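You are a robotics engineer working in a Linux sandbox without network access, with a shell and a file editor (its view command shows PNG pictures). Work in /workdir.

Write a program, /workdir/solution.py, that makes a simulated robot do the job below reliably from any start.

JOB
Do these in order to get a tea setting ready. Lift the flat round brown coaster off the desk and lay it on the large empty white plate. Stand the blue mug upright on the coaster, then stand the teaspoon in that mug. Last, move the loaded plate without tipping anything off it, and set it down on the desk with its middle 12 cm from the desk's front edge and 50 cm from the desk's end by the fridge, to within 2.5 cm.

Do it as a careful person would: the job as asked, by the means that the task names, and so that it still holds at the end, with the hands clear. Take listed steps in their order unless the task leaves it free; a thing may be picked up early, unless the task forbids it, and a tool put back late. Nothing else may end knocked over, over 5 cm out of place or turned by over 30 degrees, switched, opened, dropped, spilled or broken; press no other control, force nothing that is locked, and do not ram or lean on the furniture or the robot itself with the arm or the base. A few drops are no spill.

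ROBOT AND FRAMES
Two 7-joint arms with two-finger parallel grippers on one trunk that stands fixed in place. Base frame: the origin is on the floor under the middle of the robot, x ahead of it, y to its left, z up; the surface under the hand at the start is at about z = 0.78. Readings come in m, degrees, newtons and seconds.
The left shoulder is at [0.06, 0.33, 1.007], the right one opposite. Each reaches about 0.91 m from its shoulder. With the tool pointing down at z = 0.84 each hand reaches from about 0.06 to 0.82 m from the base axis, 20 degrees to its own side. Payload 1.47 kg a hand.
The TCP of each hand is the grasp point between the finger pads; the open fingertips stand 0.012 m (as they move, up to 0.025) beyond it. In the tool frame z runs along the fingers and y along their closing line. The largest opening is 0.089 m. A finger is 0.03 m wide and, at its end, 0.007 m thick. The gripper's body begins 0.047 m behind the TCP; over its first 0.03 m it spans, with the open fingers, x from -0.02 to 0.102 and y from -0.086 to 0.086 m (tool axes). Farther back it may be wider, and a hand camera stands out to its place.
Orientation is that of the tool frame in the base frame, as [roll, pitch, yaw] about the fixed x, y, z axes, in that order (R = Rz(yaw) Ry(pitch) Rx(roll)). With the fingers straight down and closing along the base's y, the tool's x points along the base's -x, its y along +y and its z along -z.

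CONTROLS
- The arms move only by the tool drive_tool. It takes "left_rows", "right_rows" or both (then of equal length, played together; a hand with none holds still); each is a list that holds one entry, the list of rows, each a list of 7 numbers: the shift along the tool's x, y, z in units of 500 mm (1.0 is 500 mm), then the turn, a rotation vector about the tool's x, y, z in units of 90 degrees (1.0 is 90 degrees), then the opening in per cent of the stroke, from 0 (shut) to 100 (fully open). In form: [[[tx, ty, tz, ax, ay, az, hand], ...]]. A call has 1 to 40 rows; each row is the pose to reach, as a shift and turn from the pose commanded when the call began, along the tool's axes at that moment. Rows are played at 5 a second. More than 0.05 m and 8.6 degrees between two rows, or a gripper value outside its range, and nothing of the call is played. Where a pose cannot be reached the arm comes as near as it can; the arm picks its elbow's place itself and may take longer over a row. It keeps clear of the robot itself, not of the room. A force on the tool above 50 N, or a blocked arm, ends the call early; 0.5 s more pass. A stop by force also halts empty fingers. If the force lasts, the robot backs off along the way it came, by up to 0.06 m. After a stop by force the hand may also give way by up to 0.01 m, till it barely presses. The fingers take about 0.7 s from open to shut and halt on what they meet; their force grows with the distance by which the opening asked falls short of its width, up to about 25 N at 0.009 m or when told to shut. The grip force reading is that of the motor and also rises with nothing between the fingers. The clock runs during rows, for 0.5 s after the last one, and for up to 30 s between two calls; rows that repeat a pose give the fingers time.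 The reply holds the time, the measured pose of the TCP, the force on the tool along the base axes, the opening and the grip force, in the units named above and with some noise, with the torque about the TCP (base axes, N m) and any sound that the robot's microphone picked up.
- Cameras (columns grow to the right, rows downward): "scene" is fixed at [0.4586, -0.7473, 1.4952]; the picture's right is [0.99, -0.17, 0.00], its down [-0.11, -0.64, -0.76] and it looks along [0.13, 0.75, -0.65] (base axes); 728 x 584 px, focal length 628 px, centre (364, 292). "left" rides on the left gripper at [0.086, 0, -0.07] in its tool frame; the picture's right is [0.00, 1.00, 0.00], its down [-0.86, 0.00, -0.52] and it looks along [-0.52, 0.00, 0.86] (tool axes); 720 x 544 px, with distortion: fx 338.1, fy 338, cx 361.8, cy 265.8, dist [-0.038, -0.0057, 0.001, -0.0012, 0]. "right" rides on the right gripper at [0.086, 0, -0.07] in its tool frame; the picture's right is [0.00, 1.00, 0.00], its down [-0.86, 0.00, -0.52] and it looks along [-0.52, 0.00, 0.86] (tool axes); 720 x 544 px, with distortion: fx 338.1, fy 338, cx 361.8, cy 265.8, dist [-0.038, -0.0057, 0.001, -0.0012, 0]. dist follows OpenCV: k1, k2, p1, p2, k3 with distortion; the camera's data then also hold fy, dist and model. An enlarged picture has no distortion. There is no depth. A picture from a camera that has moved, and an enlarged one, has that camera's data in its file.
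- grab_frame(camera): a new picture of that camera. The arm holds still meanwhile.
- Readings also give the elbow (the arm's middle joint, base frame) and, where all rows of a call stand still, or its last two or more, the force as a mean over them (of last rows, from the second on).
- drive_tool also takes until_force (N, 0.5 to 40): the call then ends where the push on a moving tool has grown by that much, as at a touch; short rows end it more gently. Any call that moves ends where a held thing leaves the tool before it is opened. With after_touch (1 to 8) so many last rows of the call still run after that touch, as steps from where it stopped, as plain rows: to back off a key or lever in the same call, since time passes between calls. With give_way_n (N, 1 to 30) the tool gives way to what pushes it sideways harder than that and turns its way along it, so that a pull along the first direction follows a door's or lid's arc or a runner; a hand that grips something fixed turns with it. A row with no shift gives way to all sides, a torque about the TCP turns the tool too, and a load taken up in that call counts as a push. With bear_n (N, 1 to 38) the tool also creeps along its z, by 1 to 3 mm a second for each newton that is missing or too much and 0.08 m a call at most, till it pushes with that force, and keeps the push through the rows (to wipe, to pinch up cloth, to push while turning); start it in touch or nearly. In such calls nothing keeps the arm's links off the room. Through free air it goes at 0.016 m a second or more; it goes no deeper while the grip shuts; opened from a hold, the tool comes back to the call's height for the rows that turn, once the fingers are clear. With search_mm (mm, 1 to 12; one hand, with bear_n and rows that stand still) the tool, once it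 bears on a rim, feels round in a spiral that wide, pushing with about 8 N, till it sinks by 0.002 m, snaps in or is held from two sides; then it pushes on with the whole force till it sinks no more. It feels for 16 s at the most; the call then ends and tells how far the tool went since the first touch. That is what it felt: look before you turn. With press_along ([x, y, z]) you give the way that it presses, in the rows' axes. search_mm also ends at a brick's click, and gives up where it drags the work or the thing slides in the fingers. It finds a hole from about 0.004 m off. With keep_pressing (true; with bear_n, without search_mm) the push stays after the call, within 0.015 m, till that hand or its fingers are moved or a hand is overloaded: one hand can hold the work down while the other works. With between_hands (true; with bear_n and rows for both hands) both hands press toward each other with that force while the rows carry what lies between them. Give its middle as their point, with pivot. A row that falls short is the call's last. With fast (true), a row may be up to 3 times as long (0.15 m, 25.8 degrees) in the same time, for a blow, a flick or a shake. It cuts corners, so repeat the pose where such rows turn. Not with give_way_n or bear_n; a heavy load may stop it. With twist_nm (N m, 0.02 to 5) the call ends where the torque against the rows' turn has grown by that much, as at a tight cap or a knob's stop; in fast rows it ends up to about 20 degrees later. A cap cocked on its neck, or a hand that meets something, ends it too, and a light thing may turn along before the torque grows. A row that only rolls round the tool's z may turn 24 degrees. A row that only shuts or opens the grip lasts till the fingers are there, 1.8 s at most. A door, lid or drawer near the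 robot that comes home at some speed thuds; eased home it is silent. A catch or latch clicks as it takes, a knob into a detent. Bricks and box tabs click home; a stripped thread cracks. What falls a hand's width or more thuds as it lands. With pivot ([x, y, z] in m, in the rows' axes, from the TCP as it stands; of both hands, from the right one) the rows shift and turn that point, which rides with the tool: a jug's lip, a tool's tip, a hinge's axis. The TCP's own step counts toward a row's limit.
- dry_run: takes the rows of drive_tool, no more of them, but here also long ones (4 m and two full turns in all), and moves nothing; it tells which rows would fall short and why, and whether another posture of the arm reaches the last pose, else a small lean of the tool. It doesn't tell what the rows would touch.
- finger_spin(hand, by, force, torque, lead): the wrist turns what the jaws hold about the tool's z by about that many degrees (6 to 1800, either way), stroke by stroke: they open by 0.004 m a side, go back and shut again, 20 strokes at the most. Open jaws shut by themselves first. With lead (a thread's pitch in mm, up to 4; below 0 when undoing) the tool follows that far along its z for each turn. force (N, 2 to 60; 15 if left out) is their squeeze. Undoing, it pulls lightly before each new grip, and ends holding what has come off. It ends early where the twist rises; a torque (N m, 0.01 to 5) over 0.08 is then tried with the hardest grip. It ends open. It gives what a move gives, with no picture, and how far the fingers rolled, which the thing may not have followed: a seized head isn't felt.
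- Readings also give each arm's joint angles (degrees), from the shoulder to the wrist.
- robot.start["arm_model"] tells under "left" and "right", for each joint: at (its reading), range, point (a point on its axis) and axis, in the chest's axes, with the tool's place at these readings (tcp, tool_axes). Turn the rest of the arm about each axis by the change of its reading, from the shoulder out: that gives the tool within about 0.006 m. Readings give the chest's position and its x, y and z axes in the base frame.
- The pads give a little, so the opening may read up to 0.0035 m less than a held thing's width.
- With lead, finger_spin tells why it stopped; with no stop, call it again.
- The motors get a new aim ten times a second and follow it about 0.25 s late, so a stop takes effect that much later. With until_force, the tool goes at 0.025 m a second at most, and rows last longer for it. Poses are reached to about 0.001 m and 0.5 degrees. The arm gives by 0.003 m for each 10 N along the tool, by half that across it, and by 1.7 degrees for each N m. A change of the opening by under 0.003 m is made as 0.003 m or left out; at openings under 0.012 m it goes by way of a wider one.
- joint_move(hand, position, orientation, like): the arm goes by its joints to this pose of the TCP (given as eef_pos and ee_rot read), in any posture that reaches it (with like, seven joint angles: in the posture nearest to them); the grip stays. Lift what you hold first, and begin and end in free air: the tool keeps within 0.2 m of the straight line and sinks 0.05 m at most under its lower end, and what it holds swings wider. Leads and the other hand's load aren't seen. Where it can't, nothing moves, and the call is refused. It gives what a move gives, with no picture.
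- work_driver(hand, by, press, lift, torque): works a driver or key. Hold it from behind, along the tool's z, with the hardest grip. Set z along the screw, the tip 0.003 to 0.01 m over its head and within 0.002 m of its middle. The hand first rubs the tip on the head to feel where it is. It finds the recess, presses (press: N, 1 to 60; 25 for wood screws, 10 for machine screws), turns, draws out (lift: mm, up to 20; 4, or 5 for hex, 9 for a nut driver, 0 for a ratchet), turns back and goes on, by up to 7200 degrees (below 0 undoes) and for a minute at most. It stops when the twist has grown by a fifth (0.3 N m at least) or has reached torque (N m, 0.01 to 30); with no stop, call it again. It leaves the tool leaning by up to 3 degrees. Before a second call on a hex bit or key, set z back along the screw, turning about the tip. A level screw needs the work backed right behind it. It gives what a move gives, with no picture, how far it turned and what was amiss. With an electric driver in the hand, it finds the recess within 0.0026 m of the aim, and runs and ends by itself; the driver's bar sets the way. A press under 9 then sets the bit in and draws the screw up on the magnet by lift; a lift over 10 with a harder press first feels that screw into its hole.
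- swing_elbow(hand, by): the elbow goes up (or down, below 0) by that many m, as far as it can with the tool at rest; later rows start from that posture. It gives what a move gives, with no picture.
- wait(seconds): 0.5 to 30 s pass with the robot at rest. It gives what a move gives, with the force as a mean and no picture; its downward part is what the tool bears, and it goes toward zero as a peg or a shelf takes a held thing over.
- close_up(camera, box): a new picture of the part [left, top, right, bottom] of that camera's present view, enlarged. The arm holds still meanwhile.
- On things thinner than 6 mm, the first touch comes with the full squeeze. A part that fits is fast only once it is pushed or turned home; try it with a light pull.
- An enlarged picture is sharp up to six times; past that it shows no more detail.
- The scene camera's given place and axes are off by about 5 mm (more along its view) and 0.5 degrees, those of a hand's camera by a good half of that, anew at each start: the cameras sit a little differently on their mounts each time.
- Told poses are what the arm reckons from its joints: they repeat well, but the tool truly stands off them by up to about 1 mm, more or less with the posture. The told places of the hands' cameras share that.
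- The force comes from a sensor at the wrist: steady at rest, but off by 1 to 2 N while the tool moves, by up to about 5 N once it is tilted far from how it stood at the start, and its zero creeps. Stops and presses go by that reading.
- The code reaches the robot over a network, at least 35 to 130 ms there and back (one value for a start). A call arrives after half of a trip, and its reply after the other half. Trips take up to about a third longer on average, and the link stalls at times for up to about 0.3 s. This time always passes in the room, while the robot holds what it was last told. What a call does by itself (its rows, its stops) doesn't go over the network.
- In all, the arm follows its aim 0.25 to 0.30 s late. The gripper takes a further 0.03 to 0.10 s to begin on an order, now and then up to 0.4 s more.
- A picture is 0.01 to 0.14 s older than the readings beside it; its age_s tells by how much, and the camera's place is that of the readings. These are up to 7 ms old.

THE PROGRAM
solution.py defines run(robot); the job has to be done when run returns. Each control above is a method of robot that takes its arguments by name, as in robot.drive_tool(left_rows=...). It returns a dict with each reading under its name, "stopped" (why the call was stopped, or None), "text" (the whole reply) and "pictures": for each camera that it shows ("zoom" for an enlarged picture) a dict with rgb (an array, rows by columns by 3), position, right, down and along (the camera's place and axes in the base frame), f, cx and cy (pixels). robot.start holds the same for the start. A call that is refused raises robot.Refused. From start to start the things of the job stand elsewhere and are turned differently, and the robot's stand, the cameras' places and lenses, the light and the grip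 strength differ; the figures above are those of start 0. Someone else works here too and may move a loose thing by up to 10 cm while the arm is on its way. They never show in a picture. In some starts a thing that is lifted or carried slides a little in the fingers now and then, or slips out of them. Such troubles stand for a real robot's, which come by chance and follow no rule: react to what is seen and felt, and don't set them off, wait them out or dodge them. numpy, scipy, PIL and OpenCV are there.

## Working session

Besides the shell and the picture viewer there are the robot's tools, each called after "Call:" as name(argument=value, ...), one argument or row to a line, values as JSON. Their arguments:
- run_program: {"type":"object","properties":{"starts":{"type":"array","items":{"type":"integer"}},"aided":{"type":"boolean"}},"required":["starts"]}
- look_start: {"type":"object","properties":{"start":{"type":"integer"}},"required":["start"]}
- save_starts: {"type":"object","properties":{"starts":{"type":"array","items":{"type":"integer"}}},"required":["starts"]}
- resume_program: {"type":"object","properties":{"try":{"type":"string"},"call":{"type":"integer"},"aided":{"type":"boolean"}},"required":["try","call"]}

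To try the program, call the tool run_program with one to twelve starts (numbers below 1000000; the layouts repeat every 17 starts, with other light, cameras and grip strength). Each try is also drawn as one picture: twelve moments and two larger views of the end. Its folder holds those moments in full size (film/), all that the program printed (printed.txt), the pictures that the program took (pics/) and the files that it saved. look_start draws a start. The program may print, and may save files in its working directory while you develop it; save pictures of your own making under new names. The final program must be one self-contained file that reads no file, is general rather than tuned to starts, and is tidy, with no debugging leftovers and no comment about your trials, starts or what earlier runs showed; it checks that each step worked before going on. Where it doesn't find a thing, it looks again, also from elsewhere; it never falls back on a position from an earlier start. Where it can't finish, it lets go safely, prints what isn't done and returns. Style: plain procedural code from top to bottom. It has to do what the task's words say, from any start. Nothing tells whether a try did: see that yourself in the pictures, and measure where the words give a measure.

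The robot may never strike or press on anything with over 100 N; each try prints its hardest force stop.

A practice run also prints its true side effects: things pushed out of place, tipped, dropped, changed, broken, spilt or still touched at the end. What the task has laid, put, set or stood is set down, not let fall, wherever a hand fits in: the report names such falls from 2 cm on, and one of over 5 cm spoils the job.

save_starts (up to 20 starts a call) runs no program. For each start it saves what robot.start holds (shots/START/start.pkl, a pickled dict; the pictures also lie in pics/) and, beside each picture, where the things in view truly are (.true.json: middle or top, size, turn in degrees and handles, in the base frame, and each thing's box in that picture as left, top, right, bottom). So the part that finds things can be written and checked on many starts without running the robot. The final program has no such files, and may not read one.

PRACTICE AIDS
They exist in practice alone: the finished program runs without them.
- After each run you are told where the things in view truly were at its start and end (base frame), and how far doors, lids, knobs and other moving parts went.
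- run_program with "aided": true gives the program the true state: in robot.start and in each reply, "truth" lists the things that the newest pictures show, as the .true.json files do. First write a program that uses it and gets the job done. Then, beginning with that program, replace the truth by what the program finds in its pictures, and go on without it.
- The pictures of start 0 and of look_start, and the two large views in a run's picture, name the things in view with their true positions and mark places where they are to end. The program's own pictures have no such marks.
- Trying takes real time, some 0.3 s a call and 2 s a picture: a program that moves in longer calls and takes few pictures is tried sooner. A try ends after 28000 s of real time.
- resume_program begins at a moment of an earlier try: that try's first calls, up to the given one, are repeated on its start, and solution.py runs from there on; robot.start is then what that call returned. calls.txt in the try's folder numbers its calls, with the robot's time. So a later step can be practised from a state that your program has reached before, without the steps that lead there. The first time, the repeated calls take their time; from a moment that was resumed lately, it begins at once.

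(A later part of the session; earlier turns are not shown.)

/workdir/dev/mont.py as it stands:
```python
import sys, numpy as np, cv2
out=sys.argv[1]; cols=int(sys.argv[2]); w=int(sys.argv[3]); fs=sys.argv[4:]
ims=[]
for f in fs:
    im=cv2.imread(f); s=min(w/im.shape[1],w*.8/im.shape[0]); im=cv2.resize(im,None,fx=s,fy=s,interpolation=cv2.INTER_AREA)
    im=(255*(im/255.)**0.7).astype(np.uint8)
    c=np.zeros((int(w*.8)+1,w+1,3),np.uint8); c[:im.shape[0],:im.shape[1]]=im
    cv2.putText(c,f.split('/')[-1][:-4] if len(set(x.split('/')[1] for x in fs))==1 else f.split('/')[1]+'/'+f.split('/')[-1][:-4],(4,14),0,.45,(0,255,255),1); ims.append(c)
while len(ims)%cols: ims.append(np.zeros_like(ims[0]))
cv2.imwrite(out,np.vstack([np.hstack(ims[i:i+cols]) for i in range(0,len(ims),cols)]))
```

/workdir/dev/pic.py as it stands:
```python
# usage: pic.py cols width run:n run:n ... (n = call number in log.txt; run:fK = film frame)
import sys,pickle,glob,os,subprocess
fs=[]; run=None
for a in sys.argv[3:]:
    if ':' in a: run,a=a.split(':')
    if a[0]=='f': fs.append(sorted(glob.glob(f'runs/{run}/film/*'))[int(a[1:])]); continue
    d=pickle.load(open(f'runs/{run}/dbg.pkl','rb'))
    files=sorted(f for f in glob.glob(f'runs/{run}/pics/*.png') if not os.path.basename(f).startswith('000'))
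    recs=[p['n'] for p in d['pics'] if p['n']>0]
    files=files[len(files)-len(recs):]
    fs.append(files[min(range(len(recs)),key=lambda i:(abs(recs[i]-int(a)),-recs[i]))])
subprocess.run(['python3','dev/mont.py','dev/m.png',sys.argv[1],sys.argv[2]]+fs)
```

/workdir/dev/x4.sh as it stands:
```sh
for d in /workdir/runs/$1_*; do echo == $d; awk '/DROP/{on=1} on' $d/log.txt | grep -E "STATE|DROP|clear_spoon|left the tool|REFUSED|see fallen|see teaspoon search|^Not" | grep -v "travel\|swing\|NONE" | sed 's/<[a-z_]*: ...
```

Call:
run_program(
  starts=[226,230,233,235],
  aided=true,
)

```text
start 226: the program ran to its end; ended at 375 s after 216 calls; force stops 0; side effects: none; picture: runs/026_start226/film.png
truly, at the start (base frame, m): coaster middle [0.575, 0.21, 0.783], turned 61.0 degrees; side plate middle [0.576, -0.081, 0.79], turned 2.0 degrees; mug middle [0.803, 0.191, 0.827], turned -158.0 degrees; teaspoon middle [0.445, -0.272, 0.787], turned 31.0 degrees; desk top fridge end top [0.69, 0.21, 0.78], turned -90.0 degrees
truly, at the end (base frame, m): coaster middle [0.576, -0.08, 0.789], turned 61.0 degrees; side plate middle [0.576, -0.081, 0.79], turned 2.0 degrees; mug middle [0.556, -0.076, 0.84], turned 178.0 degrees; teaspoon middle [0.578, -0.057, 0.862], turned -109.0 degrees; desk top fridge end top [0.69, 0.21, 0.78], turned -90.0 degrees; green rag middle [0.453, 0.509, 0.787], its own corners [[0.347, 0.581, 0.783], [0.349, 0.566, 0.79], [0.526, 0.6, 0.79], [0.525, 0.603, 0.783]], 53% lying open; plum drink bottle middle [0.73, -0.55, 0.881], turned -82.0 degrees
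truly, parts that move: chair seat turns from 0 (shut) to 360 (open) degrees: 0 at the start, 0 to 0 on the way, 0 at the end; top desk drawer slides from 0 (shut) to 340 (open) mm: 0 at the start, 0 to 0 on the way, 0 at the end; middle desk drawer slides from 0 (shut) to 340 (open) mm: 0 at the start, 0 to 0 on the way, 0 at the end
The tea setting is ready.
END calls 216 t 374.7

start 230: the program ran to its end; ended at 226 s after 150 calls; force stops 0; side effects: none; picture: runs/026_start230/film.png
truly, at the start (base frame, m): coaster middle [0.635, 0.304, 0.783], turned -149.0 degrees; side plate middle [0.536, -0.048, 0.79], turned 1.0 degrees; mug middle [0.744, 0.145, 0.827], turned 88.0 degrees; teaspoon middle [0.398, -0.308, 0.787], turned -127.0 degrees; desk top fridge end top [0.69, 0.21, 0.78], turned -90.0 degrees; green rag middle [0.453, 0.509, 0.787], its own corners [[0.347, 0.581, 0.783], [0.349, 0.566, 0.79], [0.526, 0.6, 0.79], [0.525, 0.603, 0.783]], 53% lying open
truly, at the end (base frame, m): coaster middle [0.577, -0.08, 0.789], turned -152.0 degrees; side plate middle [0.577, -0.087, 0.79], turned 0.0 degrees; mug middle [0.596, -0.07, 0.84], turned 29.0 degrees; teaspoon middle [0.561, -0.127, 0.854], turned -94.0 degrees; desk top fridge end top [0.69, 0.21, 0.78], turned -90.0 degrees; green rag middle [0.453, 0.509, 0.787], its own corners [[0.347, 0.581, 0.783], [0.349, 0.566, 0.79], [0.526, 0.6, 0.79], [0.525, 0.603, 0.783]], 53% lying open; plum drink bottle middle [0.73, -0.55, 0.881], turned -82.0 degrees
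truly, parts that move: wide desk drawer slides from 0 (shut) to 340 (open) mm: 0 at the start, 0 to 0 on the way, 0 at the end; chair seat turns from 0 (shut) to 360 (open) degrees: 0 at the start, 0 to 0 on the way, 0 at the end
Not done: teaspoon in the mug, plate at its place, setting whole at the end (the teaspoon is not to be seen).
END calls 150 t 225.5

start 233: the program ran to its end; ended at 349 s after 258 calls; force stops 0; side effects: teaspoon was dropped, not set down; picture: runs/026_start233/film.png
truly, at the start (base frame, m): coaster middle [0.431, 0.072, 0.783], turned -150.0 degrees; side plate middle [0.736, -0.041, 0.79], turned 82.0 degrees; mug middle [0.665, 0.273, 0.827], turned -1.0 degrees; teaspoon middle [0.414, -0.153, 0.787], turned -134.0 degrees; desk top fridge end top [0.69, 0.26, 0.78], turned -90.0 degrees
truly, at the end (base frame, m): coaster middle [0.735, -0.041, 0.789], turned -151.0 degrees; side plate middle [0.736, -0.041, 0.79], turned 82.0 degrees; mug middle [0.755, -0.05, 0.84], turned -26.0 degrees; teaspoon middle [0.691, -0.004, 0.8], turned -105.0 degrees; desk top fridge end top [0.69, 0.26, 0.78], turned -90.0 degrees; lid middle [0.73, -0.5, 0.978], turned -82.0 degrees; green rag middle [0.453, 0.559, 0.787], its own corners [[0.346, 0.631, 0.783], [0.349, 0.616, 0.79], [0.526, 0.65, 0.79], [0.525, 0.653, 0.783]], 53% lying open; plum drink bottle middle [0.73, -0.5, 0.881], turned -82.0 degrees
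truly, parts that move: top desk drawer slides from 0 (shut) to 340 (open) mm: 0 at the start, 0 to 0 on the way, 0 at the end; chair seat turns from 0 (shut) to 360 (open) degrees: 0 at the start, 0 to 0 on the way, 0 at the end; middle desk drawer slides from 0 (shut) to 340 (open) mm: 0 at the start, 0 to 0 on the way, 0 at the end
Not done: teaspoon in the mug, plate at its place, setting whole at the end (the teaspoon would not go into the mug).
END calls 258 t 348.3

start 235: the program ran to its end; ended at 179 s after 120 calls; force stops 0; side effects: none; picture: runs/026_start235/film.png
truly, at the start (base frame, m): coaster middle [0.464, 0.228, 0.783], turned 28.0 degrees; side plate middle [0.571, -0.069, 0.79], turned 174.0 degrees; mug middle [0.929, 0.173, 0.827], turned -3.0 degrees; teaspoon middle [0.441, -0.305, 0.787], turned -108.0 degrees; desk top fridge end top [0.69, 0.21, 0.78], turned -90.0 degrees
truly, at the end (base frame, m): coaster middle [0.566, -0.073, 0.789], turned 28.0 degrees; side plate middle [0.571, -0.069, 0.79], turned 174.0 degrees; mug middle [0.579, -0.083, 0.84], turned -31.0 degrees; teaspoon middle [0.554, -0.178, 0.798], turned -107.0 degrees; desk top fridge end top [0.69, 0.21, 0.78], turned -90.0 degrees; green rag middle [0.453, 0.509, 0.787], its own corners [[0.347, 0.581, 0.783], [0.349, 0.566, 0.79], [0.526, 0.6, 0.79], [0.525, 0.603, 0.783]], 53% lying open; plum drink bottle middle [0.73, -0.55, 0.881], turned -82.0 degrees
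truly, parts that move: chair seat turns from 0 (shut) to 360 (open) degrees: 0 at the start, 0 to 0 on the way, 0 at the end; top desk drawer slides from 0 (shut) to 340 (open) mm: 0 at the start, 0 to 0 on the way, 0 at the end
Not done: teaspoon in the mug, plate at its place, setting whole at the end (the teaspoon is not to be seen).
END calls 120 t 178.5
```

```bash
cd /workdir; sh dev/x4.sh 026
```

```text
== /workdir/runs/026_start226
   DROP at 0.87
   STATE #123 bowl r 0.121 handle r 0.058 tilt 15 z 0.800 plate [0.576, -0.081] filled False
   see fallen teaspoon stand_spoon:1203 r #123 [0.516 -0.152] 0.84 err [-6 -0] yaw 4
#126 clear_spoon:1188 r z[0.8444] o0.0304 ; #127 feel_down:545 r z[0.8245] o0.0304 STOP row 10 (right hand): touch; #128 grip:535 r z[0.8247] o0.0064 ; #129 clear_spoon:1191 r z[0.8462] o0.0064 ; #130 clear_spoon:1192 r z[0.8463] o0.0064 ; 
   STATE #141 bowl r 0.321 handle r 0.253 tilt 13 z 0.787 plate [0.576, -0.081] filled False
   DROP at 0.84
   STATE #166 bowl r 0.120 handle r 0.052 tilt 15 z 0.801 plate [0.576, -0.081] filled False
   see fallen teaspoon stand_spoon:1203 r #166 [0.564 -0.165] 0.80 err [-2 -2] yaw -9
#169 clear_spoon:1188 r z[0.8448] o0.0304 ; #170 feel_down:545 r z[0.8245] o0.0304 STOP row 10 (right hand): touch; #171 grip:535 r z[0.8245] o0.0061 ; #172 clear_spoon:1191 r z[0.8466] o0.0061 ; #173 clear_spoon:1192 r z[0.8467] o0.0061 ; 
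   STATE #184 bowl r 0.311 handle r 0.234 tilt 18 z 0.787 plate [0.576, -0.081] filled False
   STATE #214 bowl r 0.009 handle r 0.046 tilt 67 z 0.862 plate [0.576, -0.081] filled True
== /workdir/runs/026_start230
   DROP at 1.23
   STATE #129 bowl r 0.054 handle r 0.037 tilt 79 z 0.854 plate [0.577, -0.087] filled False
Not done: teaspoon in the mug, plate at its place, setting whole at the end (the teaspoon is not to be seen).
== /workdir/runs/026_start233
   DROP at 1.18
   STATE #117 bowl r 0.062 handle r 0.085 tilt 23 z 0.800 plate [0.736, -0.041] filled False
   see fallen teaspoon stand_spoon:1203 r #117 [0.693 -0.003] 0.73 err [2 1] yaw -3
   STATE #129 bowl r 0.061 handle r 0.085 tilt 23 z 0.800 plate [0.736, -0.041] filled False
   see fallen teaspoon stand_spoon:1203 r #129 [0.693 -0.003] 0.71 err [2 1] yaw -3
   STATE #141 bowl r 0.061 handle r 0.084 tilt 23 z 0.800 plate [0.736, -0.041] filled False
   see fallen teaspoon stand_spoon:1203 r #141 [0.693 -0.002] 0.72 err [2 2] yaw -3
   STATE #153 bowl r 0.062 handle r 0.085 tilt 23 z 0.800 plate [0.736, -0.041] filled False
   see fallen teaspoon stand_spoon:1203 r #153 [0.693 -0.003] 0.72 err [2 1] yaw -3
   STATE #165 bowl r 0.061 handle r 0.085 tilt 23 z 0.800 plate [0.736, -0.041] filled False
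   see fallen teaspoon stand_spoon:1203 r #165 [0.693 -0.003] 0.72 err [2 1] yaw -3
   STATE #177 bowl r 0.062 handle r 0.085 tilt 23 z 0.800 plate [0.736, -0.041] filled False
   see fallen teaspoon stand_spoon:1203 r #177 [0.694 -0.003] 0.73 err [3 1] yaw -3
   STATE #189 bowl r 0.062 handle r 0.085 tilt 23 z 0.800 plate [0.736, -0.041] filled False
   see fallen teaspoon stand_spoon:1203 r #189 [0.694 -0.002] 0.74 err [3 2] yaw -3
   STATE #201 bowl r 0.062 handle r 0.085 tilt 23 z 0.800 plate [0.736, -0.041] filled False
   see fallen teaspoon stand_spoon:1203 r #201 [0.693 -0.003] 0.72 err [2 1] yaw -3
   STATE #213 bowl r 0.062 handle r 0.085 tilt 23 z 0.800 plate [0.736, -0.041] filled False
   see fallen teaspoon stand_spoon:1203 r #213 [0.693 -0.003] 0.73 err [2 1] yaw -3
   STATE #225 bowl r 0.061 handle r 0.085 tilt 23 z 0.800 plate [0.736, -0.041] filled False
   see fallen teaspoon stand_spoon:1203 r #225 [0.693 -0.003] 0.72 err [2 1] yaw -3
   STATE #237 bowl r 0.061 handle r 0.085 tilt 23 z 0.800 plate [0.736, -0.041] filled False
   see fallen teaspoon stand_spoon:1203 r #237 [0.693 -0.003] 0.72 err [2 1] yaw -3
   STATE #249 bowl r 0.062 handle r 0.085 tilt 23 z 0.800 plate [0.736, -0.041] filled False
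   see fallen teaspoon stand_spoon:1203 r #249 [0.693 -0.003] 0.74 err [2 1] yaw -3
Not done: teaspoon in the mug, plate at its place, setting whole at the end (the teaspoon would not go into th
== /workdir/runs/026_start235
   DROP at 0.31
   STATE #99 bowl r 0.152 handle r 0.061 tilt 13 z 0.798 plate [0.571, -0.069] filled False
Not done: teaspoon in the mug, plate at its place, setting whole at the end (the teaspoon is not to be seen).
```

```bash
cd /workdir; awk '/^#/{n=substr($1,2)+0} n>=117&&n<=123' runs/026_start233/log.txt | cut -c1-230; grep "fallen" runs/026_start235/log.txt; python3 dev/pic.py 3 480 026_start235:99 026_start230:129 026_start230:125
```

```text
#118 joint_move swing:571<travel:587 REFUSED it found no way there; nothing moved
#119 t181 swing:574<travel:587 r p[0.7070 0.0068 1.0297] F[0.4 -0.1 0.3] o0.0883 q[25 55 7 28 -3 84 -24] 
      TXT right hand out of reach, approached as far as the arm can: row 7 (row 7: the arm is stretched; short by 0.01 m and 5.0 degrees)
#120 t182 travel:588<clear_spoon:1188 r p[0.7060 0.0080 1.0219] F[0.2 -0.3 0.0] o0.0294 q[26 59 6 22 -3 88 -26] 
      TXT right hand out of reach, approached as far as the arm can: row 1 (row 1: the arm is stretched; short by 0.007 m and 2.0 degrees)
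#121 t184 grip:535<let_go:1031 r p[0.7059 0.0080 1.0221] F[0.0 -0.3 0.3] o0.0243 q[26 59 6 22 -3 87 -26] 
#122 t187 swing:571<travel:587 r p[0.4196 -0.3807 1.1199] F[1.4 -0.7 0.0] o0.0243 q[-19 -49 -2 147 32 52 -27] 
#123 t188 travel:588<park:608 r p[0.4200 -0.3802 1.1199] F[1.2 -0.8 0.0] o0.0890 q[-19 -49 -2 147 32 52 -27] 
   see plate search:641<inspect_setting:1045 lrs #126 [0.739 -0.041] 0.69 err [3 0]
   see plate search:643<inspect_setting:1045 lrs #126 [0.740 -0.040] 0.67 err [4 1]
   see fallen teaspoon stand_spoon:1203<run:1301 r #99 NONE
```

View /workdir/dev/m.png

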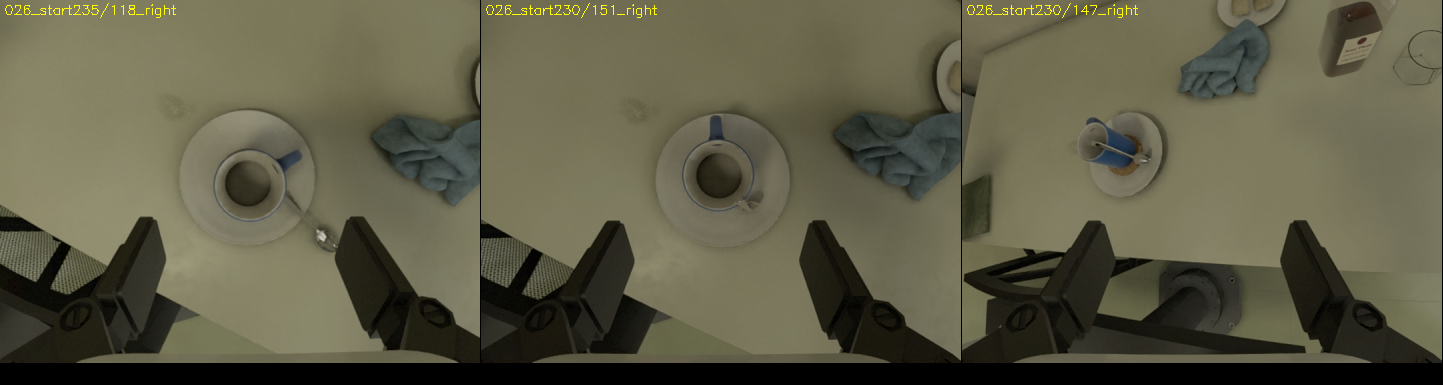

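```bash
cd /workdir; ls; ls dev; wc -l dev/p*.py; cat dev/mk.sh; cat dev/p0_head.py
```

```text
dev
pics
runs
shots
solution.py
start0
base.py
data.py
e1.py
e2.py
e3.py
e4.py
edlib.py
left0.png
left1.png
left2.png
lg.sh
m.png
mask0left.png
mask0right.png
mask0scene.png
mask1left.png
mask1right.png
mask1scene.png
mask2left.png
mask2right.png
mask2scene.png
mk.sh
mont.py
old
ov.py
p0_head.py
p1_see.py
p2_move.py
p3_job.py
p9_dbg.py
pic.py
right0.png
right1.png
right2.png
scene0.png
scene1.png
scene2.png
sum.py
t1.py
t10.py
t11.py
t12.py
t13.py
t14.py
t15.py
t16.py
t17.py
t18.py
t19.py
t2.py
t20.py
t21.py
t22.py
t23.py
t24.py
t25.py
t26.py
t27.py
t28.py
t29.py
t3.py
t30.py
t31.py
t32.py
t4.py
t5.py
t6.py
t7.py
t8.py
t9.py
x0.py
x1.py
x2.py
x3.py
x4.py
x4.sh
  146 dev/p0_head.py
  309 dev/p1_see.py
  227 dev/p2_move.py
  627 dev/p3_job.py
   66 dev/p9_dbg.py
   12 dev/pic.py
 1387 total
cd /workdir; cat dev/p0_head.py dev/p1_see.py dev/p2_move.py dev/p3_job.py > solution.py
[ "$1" = final ] || cat dev/p9_dbg.py >> solution.py
python3 -c "import ast;ast.parse(open('solution.py').read())"
"""Tea setting: coaster onto the plate, mug onto the coaster, teaspoon into the mug, plate to its place.

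The coaster is wider than the jaws, so it is carried between the lower pads of both hands. The mug is
pinched by its wall, the teaspoon by the end of its handle, and the loaded plate by its rim with both hands.
Lengths are in metres, angles in degrees, and places in the base frame unless said otherwise.
"""
import cv2
import numpy as np
from scipy.optimize import least_squares
from scipy.spatial.transform import Rotation

HANDS = ("left", "right")
UP = np.array([0.0, 0.0, 1.0])

FROM_FRONT, FROM_END = 0.12, 0.50
DESK_HEIGHT, DESK_DEPTH, EDGE_ROUNDING = 0.78, 0.68, 0.003
WORK_AREA = (0.28, 1.06, -0.72, 0.66)
COASTER_R, COASTER_H = 0.050, 0.006
PLATE_R, PLATE_H, PLATE_FLOOR = 0.099, 0.020, 0.006
MUG_R, MUG_H, WALL_R, HANDLE_R = 0.039, 0.095, 0.0375, 0.077
MUG_BASE = PLATE_FLOOR + COASTER_H
SPOON_L = 0.140

CLEAR, HOVER, CARRY = 0.25, 0.125, 0.035
ATTEMPTS = 8
STROKE = 0.0888
FINGER_W = 0.030

# What is known during one run: the robot, its last readings, and where things were last seen.
S = {}


class GiveUp(Exception):
    """A step could not be done."""


# ---------------------------------------------------------------- geometry

def unit(v):
    return np.asarray(v, float) / np.linalg.norm(v)


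def heading(yaw):
    return np.array([np.cos(np.radians(yaw)), np.sin(np.radians(yaw)), 0.0])


def bearing(v):
    return float(np.degrees(np.arctan2(v[1], v[0])))


def wrap(angle):
    return (angle + 180.0) % 360.0 - 180.0


def turn(axis, angle):
    return cv2.Rodrigues(np.asarray(axis, float) * np.radians(angle))[0]


def at(place, height):
    """The point that high above the desk."""
    return np.array([place[0], place[1], S["desk"] + height])


def apart(a, b):
    return float(np.hypot(a[0] - b[0], a[1] - b[1]))


def tilted(yaw, tilt):
    """Tool axes with the fingers swung from straight down toward yaw, the camera ahead and on top."""
    return turn(UP, yaw) @ turn([0, 1, 0], -tilt) @ np.diag([1.0, -1.0, -1.0])


def tip_length(opening):
    """How far the fingertips stand beyond the TCP; they swing on links as they shut."""
    return np.sqrt(0.055 ** 2 - (opening / 2 - 0.0089) ** 2) - 0.030


# ---------------------------------------------------------------- readings and the arm's model

def pose(hand):
    r = S["readings"]
    return (np.array(r[hand + "_eef_pos"], float),
            Rotation.from_euler("xyz", r[hand + "_ee_rot"], degrees=True).as_matrix())


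def reading(hand, name):
    return np.array(S["readings"][hand + "_" + name], float)


def load_arms(start):
    axes, chest = np.array(start["chest axes"]).T, np.array(start["chest position"])
    S["arm"] = {}
    for hand in HANDS:
        m = start["arm_model"][hand]
        u, _, v = np.linalg.svd(axes @ np.array(m["tool_axes"]).T)
        S["arm"][hand] = {"at": np.array(m["at"]), "range": np.array(m["range"]),
                          "axis": [unit(axes @ a) for a in m["axis"]],
                          "point": [axes @ p + chest for p in m["point"]],
                          "tcp": axes @ m["tcp"] + chest, "tool": u @ v}


def forward(hand, joints):
    """The tool's place and axes, and each joint's axis and point, at these joint angles."""
    arm = S["arm"][hand]
    rot, shift, axes, points = np.eye(3), np.zeros(3), [], []
    for axis, point, change in zip(arm["axis"], arm["point"], joints - arm["at"]):
        axes.append(rot @ axis)
        points.append(rot @ point + shift)
        step = turn(axis, change)
        shift = shift + rot @ (point - step @ point)
        rot = rot @ step
    return rot @ arm["tcp"] + shift, rot @ arm["tool"], np.array(axes), np.array(points)


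def shoulder(hand):
    return S["arm"][hand]["point"][0]


def side_of(hand):
    return 1 if hand == "left" else -1


def other(hand):
    return HANDS[hand == "left"]


def posture(hand, p, R):
    """Joint angles that reach a pose with the elbow up and the wrist as little wound as can be."""
    arm, outward = S["arm"][hand], bearing(p - shoulder(hand))
    roll = np.clip(wrap(outward - 90 - bearing(R[:, 1])), -160, 160)
    rest = np.array([outward * arm["axis"][0][2], 5, 0, 110, 0, 60, roll])

    def misfit(joints):
        tcp, tool = forward(hand, joints)[:2]
        return np.r_[100 * (tcp - p), 20 * (tool - R).ravel(), (joints - rest) * (0, 0, 0.01, 0, 0.002, 0, 0)]

    return least_squares(misfit, rest, bounds=(arm["range"] + (12, -12)).T, max_nfev=40).x


def spare_reach(hand, p, R):
    """How much farther the arm could stretch its wrist with the tool at this pose."""
    d = p - 0.2468 * R[:, 2] - shoulder(hand)
    ahead = d @ R[:, 2]
    return 0.6488 - np.hypot(ahead, np.linalg.norm(d - ahead * R[:, 2]) - 0.076)
```

```bash
cd /workdir; cat dev/p1_see.py
```

```text
# ---------------------------------------------------------------- pictures

def project(pic, points):
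    """Pixels of points; those behind the camera land far outside the picture."""
    d = np.asarray(points, float) - pic["position"]
    depth = np.maximum(d @ pic["along"], 1e-3)
    x, y = d @ pic["right"] / depth, d @ pic["down"] / depth
    if pic.get("dist") is not None:
        k1, k2, p1, p2, k3 = pic["dist"]
        r2 = np.minimum(x * x + y * y, 2.5)
        k = 1 + k1 * r2 + k2 * r2 ** 2 + k3 * r2 ** 3
        a, b = np.clip(x, -2, 2), np.clip(y, -2, 2)
        x, y = x * k + 2 * p1 * a * b + p2 * (r2 + 2 * a * a), y * k + p1 * (r2 + 2 * b * b) + 2 * p2 * a * b
    pixels = np.stack([pic["cx"] + pic["f"] * x, pic["cy"] + pic.get("fy", pic["f"]) * y], -1)
    return np.clip(pixels, -9000, 9000)


def hand_parts(opening):
    """Corners of the convex parts of a hand, in the tool frame: fingers, links, body, camera."""
    half, tip = opening / 2, tip_length(opening)
    parts = []
    for s in (1, -1):
        finger = [(half - 0.001, tip + 0.001), (half + 0.008, tip + 0.001), (half - 0.001, tip - 0.04),
                  (half + 0.014, tip - 0.04)]
        links = [(half, tip - 0.036), (half + 0.016, tip - 0.03), (half + 0.043, tip - 0.058),
                 (half + 0.04, -0.06), (half / 2, -0.055)]
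        for outline in (finger, links):
            parts.append([(x, s * y, z) for x in (-0.0165, 0.0165) for y, z in outline])
    parts.append([(x, y, z) for x in (-0.022, 0.022) for y in (-0.06, 0.06) for z in (-0.046, -0.06)])
    parts.append([(x, y, z) for x in (-0.06, 0.04) for y in (-0.05, 0.05) for z in (-0.07, -0.17)])
    parts.append([(x, y, z) for x in (0.03, 0.108) for y in (-0.022, 0.022) for z in (-0.05, -0.11)])
    return [np.array(p) for p in parts]


def unhidden(pic, camera):
    """Mask of the pixels that the robot itself does not cover."""
    mask = np.ones(pic["rgb"].shape[:2], np.uint8)
    cube = np.array([(x, y, z) for x in (-1, 1) for y in (-1, 1) for z in (-1, 1)])
    for hand in HANDS:
        p, R = pose(hand)
        parts = [p + part @ R.T for part in hand_parts(float(reading(hand, "opening")))]
        if hand == camera:
            parts = parts[:5]
        else:
            chain = [*forward(hand, reading(hand, "joint angles"))[3][[0, 3, 4, 6]], p - 0.18 * R[:, 2]]
            parts += [np.vstack([a + 0.055 * cube, b + 0.055 * cube]) for a, b in zip(chain, chain[1:])]
        for part in parts:
            part = part[(part - pic["position"]) @ pic["along"] > 0.01]
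            if len(part) > 2:
                cv2.fillConvexPoly(mask, cv2.convexHull(project(pic, part).astype(np.int32)), 0)
    return cv2.erode(mask, np.ones((9, 9), np.uint8), borderType=cv2.BORDER_CONSTANT, borderValue=0)


def grid(area, step, height, pad=0.0):
    x, y = np.meshgrid(np.arange(area[0] - pad, area[1] + pad, step),
                       np.arange(area[2] - pad, area[3] + pad, step), indexing="ij")
    return np.stack([x, y, np.full_like(x, S["desk"] + height)], -1)


def sample(pic, points):
    """Colours at an array (rows, columns, 3) of points, and which of them are in plain view."""
    pixels = project(pic, points).astype(np.float32)
    return (cv2.remap(pic["colour"], pixels, None, cv2.INTER_LINEAR, borderMode=cv2.BORDER_REPLICATE),
            cv2.remap(pic["free"], pixels, None, cv2.INTER_NEAREST).astype(np.float32))


def develop(pic, camera):
    """Add log brightness, redness and blueness, each taken against the desk as that camera shows it."""
    pic = {k: np.asarray(v) if isinstance(v, list) else v for k, v in pic.items()}
    r, g, b = cv2.split(np.log(cv2.GaussianBlur(pic["rgb"].astype(np.float32), (0, 0), 0.8) + 2))
    pic["colour"] = cv2.merge([(r + g + b) / 3, r - g, b - g])
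    pic["free"] = unhidden(pic, camera)
    if camera not in S["desk colour"]:
        colour, seen = sample(pic, grid((0.42, 0.9, -0.4, 0.45), 0.005, 0))
        if seen.mean() > 0.1:
            S["desk colour"][camera] = np.median(colour[seen > 0], axis=0)
    pic["colour"] -= S["desk colour"].get(camera, np.median(pic["colour"], axis=(0, 1)))
    return pic


def ramp(x, low, high):
    return np.clip((x - low) / (high - low), 0, 1).astype(np.float32)


def spread(image, kernel):
    return cv2.filter2D(image, -1, kernel.astype(np.float32), borderType=cv2.BORDER_CONSTANT)


def offsets(reach, step):
    n = int(reach / step) + 1
    return np.mgrid[-n:n + 1, -n:n + 1] * step


def ring_mean(value, seen, inner, outer, step):
    """Mean of value over the visible part of a ring about each cell, and the visible share of that ring."""
    r = np.hypot(*offsets(outer, step))
    kernel = (r >= inner) & (r <= outer)
    kernel = kernel / kernel.sum()
    share = spread(seen, kernel)
    return spread(value * seen, kernel) / np.maximum(share, 0.15), share


def circle_votes(colour, seen, radius, step, contrast):
    """For each cell, how much of the visible circle about it runs along an edge."""
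    smooth = cv2.GaussianBlur(colour * np.float32([1, 1.5, 1.5]), (0, 0), 0.9)
    gx, gy = cv2.Sobel(smooth, -1, 0, 1) / 8, cv2.Sobel(smooth, -1, 1, 0) / 8
    size = np.sqrt((gx * gx + gy * gy).sum(-1)) + 1e-6
    weight = seen * size / (size + contrast) / size ** 2
    x, y = offsets(radius + 3 * step, step)
    kernel = np.exp(-((np.hypot(x, y) - radius) / (1.2 * step)) ** 2)
    kernel /= kernel.sum()
    twice = 2 * np.arctan2(y, x)
    votes = (spread((gx * gx - gy * gy).sum(-1) * weight, kernel * np.cos(twice))
             + spread(2 * (gx * gy).sum(-1) * weight, kernel * np.sin(twice)))
    return votes / np.maximum(spread(seen, kernel), 0.3)


def on_desk(points, margin):
    """Which points lie over the desk, at least margin inside its front edge, its end and the wall."""
    d = points - S["corner"]
    depth = d @ S["inward"]
    return (depth > margin) & (depth < DESK_DEPTH - margin) & (d @ S["along"] > margin)


def within(points, area):
    x, y = points[..., 0], points[..., 1]
    return (x >= area[0]) & (x <= area[1]) & (y >= area[2]) & (y <= area[3]) & on_desk(points, 0.0)


def peak(points, score):
    best = np.unravel_index(np.argmax(score), score.shape)
    return {"at": points[best], "score": float(score[best])}


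# ---------------------------------------------------------------- finding things
# Each finder searches an area of one picture and gives the best match with a score of up to 1.

def find_coaster(pic, area, step, base=0.0):
    points = grid(area, step, base + COASTER_H / 2, COASTER_R + 0.02)
    colour, seen = sample(pic, points)
    cork = ramp(colour[..., 1], 0.07, 0.17) * ramp(-colour[..., 2], 0.08, 0.2)
    inside, share = ring_mean(cork, seen, 0, COASTER_R - 0.003, step)
    outside, _ = ring_mean(cork, seen, COASTER_R + 0.005, COASTER_R + 0.015, step)
    edge = circle_votes(cv2.merge([cork] * 3), seen, COASTER_R, step, 0.15)
    score = (inside - outside) * ramp(share, 0.2, 0.4) * (0.5 + edge.clip(0, 0.7) / 1.4)
    return peak(points, score * within(points, area))


def find_plate(pic, area, step, base=0.0):
    points = grid(area, step, base + PLATE_H - 0.001, PLATE_R + 0.03)
    colour, seen = sample(pic, points)
    tint = cv2.GaussianBlur(colour[..., 2], (0, 0), 0.002 / step)
    plain = ramp(-np.abs(colour[..., 1]), -0.16, -0.08) * ramp(-np.abs(tint - 0.07), -0.25, -0.15)
    inside, share = ring_mean(tint, seen * plain, PLATE_R - 0.025, PLATE_R - 0.004, step)
    outside, _ = ring_mean(tint, seen * plain, PLATE_R + 0.004, PLATE_R + 0.025, step)
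    score = (ramp(inside - outside, 0.0, 0.05) * ramp(share, 0.1, 0.3)
             * circle_votes(colour, seen, PLATE_R, step, 0.008))
    return peak(points, score * within(points, area))


def blueness(colour):
    return colour[..., 2] - colour[..., 1]


def find_mouth(pic, area, step, base=0.0, walled=False):
    """The round white mouth of the upright mug; walled also asks for the blue wall below it."""
    points = grid(area, step, base + MUG_H, MUG_R + 0.01)
    colour, seen = sample(pic, points)
    tinted, _ = ring_mean(ramp(blueness(colour), 0.3, 0.55), seen, 0, MUG_R - 0.008, step)
    rim = circle_votes(colour, seen, MUG_R - 0.0015, step, 0.02) * (1 - tinted) * within(points, area)
    if not walled:
        return peak(points, rim)
    cells = np.argsort(-rim, axis=None)[:4000]
    tops = points.reshape(-1, 3)[cells]
    facing = np.arctan2(*(pic["position"] - tops).T[[1, 0]])[:, None] + np.radians(np.arange(-50, 51, 20))
    ring = MUG_R * np.stack([np.cos(facing), np.sin(facing), 0 * facing], -1)
    colour, seen = sample(pic, np.hstack([tops[:, None] + ring - UP * down for down in (0.015, 0.04, 0.06, 0.08)]))
    blue = (ramp(blueness(colour), 0.6, 1.0) * seen).sum(1) / np.maximum(seen.sum(1), 6)
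    return peak(tops, rim.ravel()[cells] * blue)


def find_mug(pic, area, step, base=0.0):
    """The upright mug. Close to where it is known to be its mouth is enough, as the wall hardly shows from above."""
    return find_mouth(pic, area, step, base, walled=area[1] - area[0] > 0.15)


def find_wall(pic, area, step, base=0.0):
    """The upright mug from the side, by the two edges of its blue wall."""
    tops = grid(area, step, base + MUG_H).reshape(-1, 3)
    x, y, _ = (tops - pic["position"]).T
    score = within(tops, area)
    for side in (1, -1):
        edge = np.arctan2(y, x) + side * np.arccos(-WALL_R / np.maximum(np.hypot(x, y), WALL_R))
        outward = np.stack([np.cos(edge), np.sin(edge), 0 * edge], -1)
        strips = [np.stack([tops + (WALL_R + way * margin) * outward - UP * down
                            for margin in (0.0007, 0.002, 0.005) for down in np.arange(0.01, 0.08, 0.008)], 1)
                  for way in (-1, 1)]
        inside, outside = (ramp(blueness(sample(pic, strip)[0]), 0.3, 0.9).mean(1) for strip in strips)
        score = score * np.sqrt((inside - outside).clip(0))
    return peak(tops, score)


def handle_votes(pic, top):
    """For each of 72 bearings, the evidence that the mug's handle points that way."""
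    arc = np.radians(np.arange(-60, 61, 15))
    out, down = MUG_R + 0.032 * np.cos(arc), 0.042 - 0.027 * np.sin(arc)
    points = top + np.array([np.outer(out, heading(a)) - np.outer(down, UP) for a in range(0, 360, 5)])
    colour, seen = sample(pic, points)
    body = [top + (MUG_R + 0.004) * heading(a) - UP * z for a in range(0, 360, 20) for z in (-0.002, MUG_H)]
    outline = cv2.convexHull(project(pic, body).astype(np.float32))
    clear = [[cv2.pointPolygonTest(outline, (float(u), float(v)), False) < 0 for u, v in row]
             for row in project(pic, points)]
    return ((ramp(blueness(colour), 0.25, 0.6) - 0.4) * seen * clear).mean(1)


def streak_in_mug(pic, top):
    """The strength of the edges that run outward in the mouth seen from above; an empty mug shows only rings."""
    x, y = offsets(MUG_R, 0.001)
    light = cv2.GaussianBlur(sample(pic, top + np.stack([x, y, 0 * x], -1))[0][..., 0], (0, 0), 1.0)
    (gx, gy), r = np.gradient(light), np.hypot(x, y) + 1e-9
    return float(np.percentile((np.abs(gx * y - gy * x) / r)[r < 0.027], 97))


def spoon_shape(x, y, grow=0.0):
    """Bowl and handle of the teaspoon, with its middle at the origin and the bowl toward +x."""
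    bowl = ((x - 0.047) / (0.023 + grow)) ** 2 + (y / (0.0145 + grow)) ** 2 < 1
    handle = (x > -SPOON_L / 2 - grow) & (x < 0.026) & (np.abs(y) < 0.003 - 0.02 * x + grow)
    return bowl, handle & ~bowl


def glints(light, step):
    """How much each cell stands out by a glint or a dark streak, and the brightness round about it."""
    levels = np.clip(light * 60 + 160, 0, 255).astype(np.uint8)
    ground = (cv2.medianBlur(levels, int(0.025 / step) * 2 + 1) - np.float32(160)) / 60
    streaks = cv2.morphologyEx(levels, cv2.MORPH_GRADIENT, np.ones((3, 3), np.uint8)) / 60
    return np.maximum(ramp(np.abs(light - ground), 0.07, 0.25), ramp(streaks, 0.12, 0.35)), ground


def find_spoon(pic, area, step, base=0.0, yaws=range(0, 360, 6), before=None):
    """The lying teaspoon: a spoon-shaped patch of glints and dark streaks, other than the plate's rim and shadow.

    On or against the plate it is told by what has changed since the picture before, taken from the same place.
    """
    points = grid(area, step, base + 0.007, SPOON_L / 2 + 0.03)
    colour, seen = sample(pic, points)
    seen *= on_desk(points, 0.006)
    if before is None:
        seen *= np.abs(np.linalg.norm((points - S["last"]["plate"])[..., :2], axis=-1) - PLATE_R - 0.006) > 0.011
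        odd, ground = glints(colour[..., 0], step)
        foreign = np.maximum.reduce([odd, ramp(np.abs(blueness(colour)), 0.25, 0.45), ramp(-ground, 0.83, 1.17)])
        odd, foreign = odd * seen, foreign * seen + 0.25 * (1 - seen)
    else:
        earlier, seen_earlier = sample(before, points)
        seen *= seen_earlier * (1 - cv2.dilate(glints(earlier[..., 0], step)[0], np.ones((3, 3))))
        foreign = glints((colour - earlier)[..., 0], step)[0] * seen
        odd = foreign + 0.3 * (1 - seen)
    x, y = offsets(SPOON_L / 2 + 0.03, step)
    wanted, hits = within(points, area), []
    for yaw in yaws:
        c, s, _ = heading(yaw)
        u, v = c * x + s * y, c * y - s * x
        bowl, handle = spoon_shape(u, v)
        border = np.any(spoon_shape(u, v, 0.02), 0) & ~np.any(spoon_shape(u, v, 0.005), 0)
        ends = (np.abs(v) < 0.006) & (np.abs(np.abs(u) - SPOON_L / 2 - 0.017) < 0.011)
        score = (np.sqrt((spread(odd, bowl / bowl.sum()) * spread(odd, handle / handle.sum())).clip(0))
                 - spread(foreign, border / border.sum() + 0.4 * ends / ends.sum()))
        hits.append(dict(peak(points, score * wanted), yaw=float(yaw)))
    return max(hits, key=lambda hit: hit["score"])


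def find_edge(pic, start, outward, length, span):
    """The straight edge of the desk that is met going from start toward the bearing outward.

    The edge is followed over span to either side. It gives a point on it, its outward bearing and a score.
    """
    step, best = 0.002, {"score": -1.0}
    out, side = np.meshgrid(np.arange(0, length, step), np.arange(-span, span, 2 * step), indexing="ij")
    for yaw in outward + np.arange(-15, 15.1, 0.5):
        points = at(start, 0) + out[..., None] * heading(yaw) + side[..., None] * heading(yaw + 90)
        colour, seen = sample(pic, points)
        colour = cv2.blur(colour, (3, 1))
        inner, outer = colour[:-3], colour[3:]
        desk = ramp(-np.abs(inner[..., 1:]).sum(-1), -0.25, -0.12) * ramp(inner[..., 0], -1.0, -0.6)
        change = np.maximum(inner[..., 0] - outer[..., 0], 1.5 * np.abs(inner - outer)[..., 1:].sum(-1))
        both = seen[:-3] * seen[3:]
        count = np.maximum(both.sum(1), 0.4 * both.shape[1])
        score = (desk * change / (change + 0.15) * both).sum(1) / count
        row = int(np.argmax(score))
        if score[row] > best["score"]:
            best = {"at": at(start, 0) + heading(yaw) * (row + 1.5) * step, "yaw": yaw, "score": float(score[row])}
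    return best


def map_clutter(pics):
    """Heights, cell by cell, of what all pictures agree on: blue things, dark flat things and dark red bottles."""
    def agreed(test, height):
        points = grid(WORK_AREA, 0.01, height)
        colour, seen = map(np.array, zip(*(sample(pic, points) for pic in pics)))
        return (test(colour) | (seen == 0)).all(0) & (seen.sum(0) >= 2) & on_desk(points, 0.02)

    def widened(mask, cells):
        solid = cv2.erode(mask.astype(np.uint8), np.ones((2, 2), np.uint8))
        return cv2.dilate(solid, cv2.getStructuringElement(cv2.MORPH_ELLIPSE, (2 * cells + 1,) * 2))

    layers = [agreed(lambda c: blueness(c) > 0.25, h) * (h + 0.005) for h in np.arange(0.005, 0.06, 0.01)]
    dark = agreed(lambda c: (c[..., 0] < -0.45) & (c[..., 1] < 0.05), 0.003)
    plum = np.any([agreed(lambda c: (c[..., 0] < -0.35) & (c[..., 1] > 0.045 - c[..., 2].clip(None, 0)), h)
                   for h in (0.005, 0.02, 0.035, 0.06)], 0)
    return np.max([*layers, 0.012 * widened(dark, 1), 0.22 * widened(plum, 2)], 0)
```

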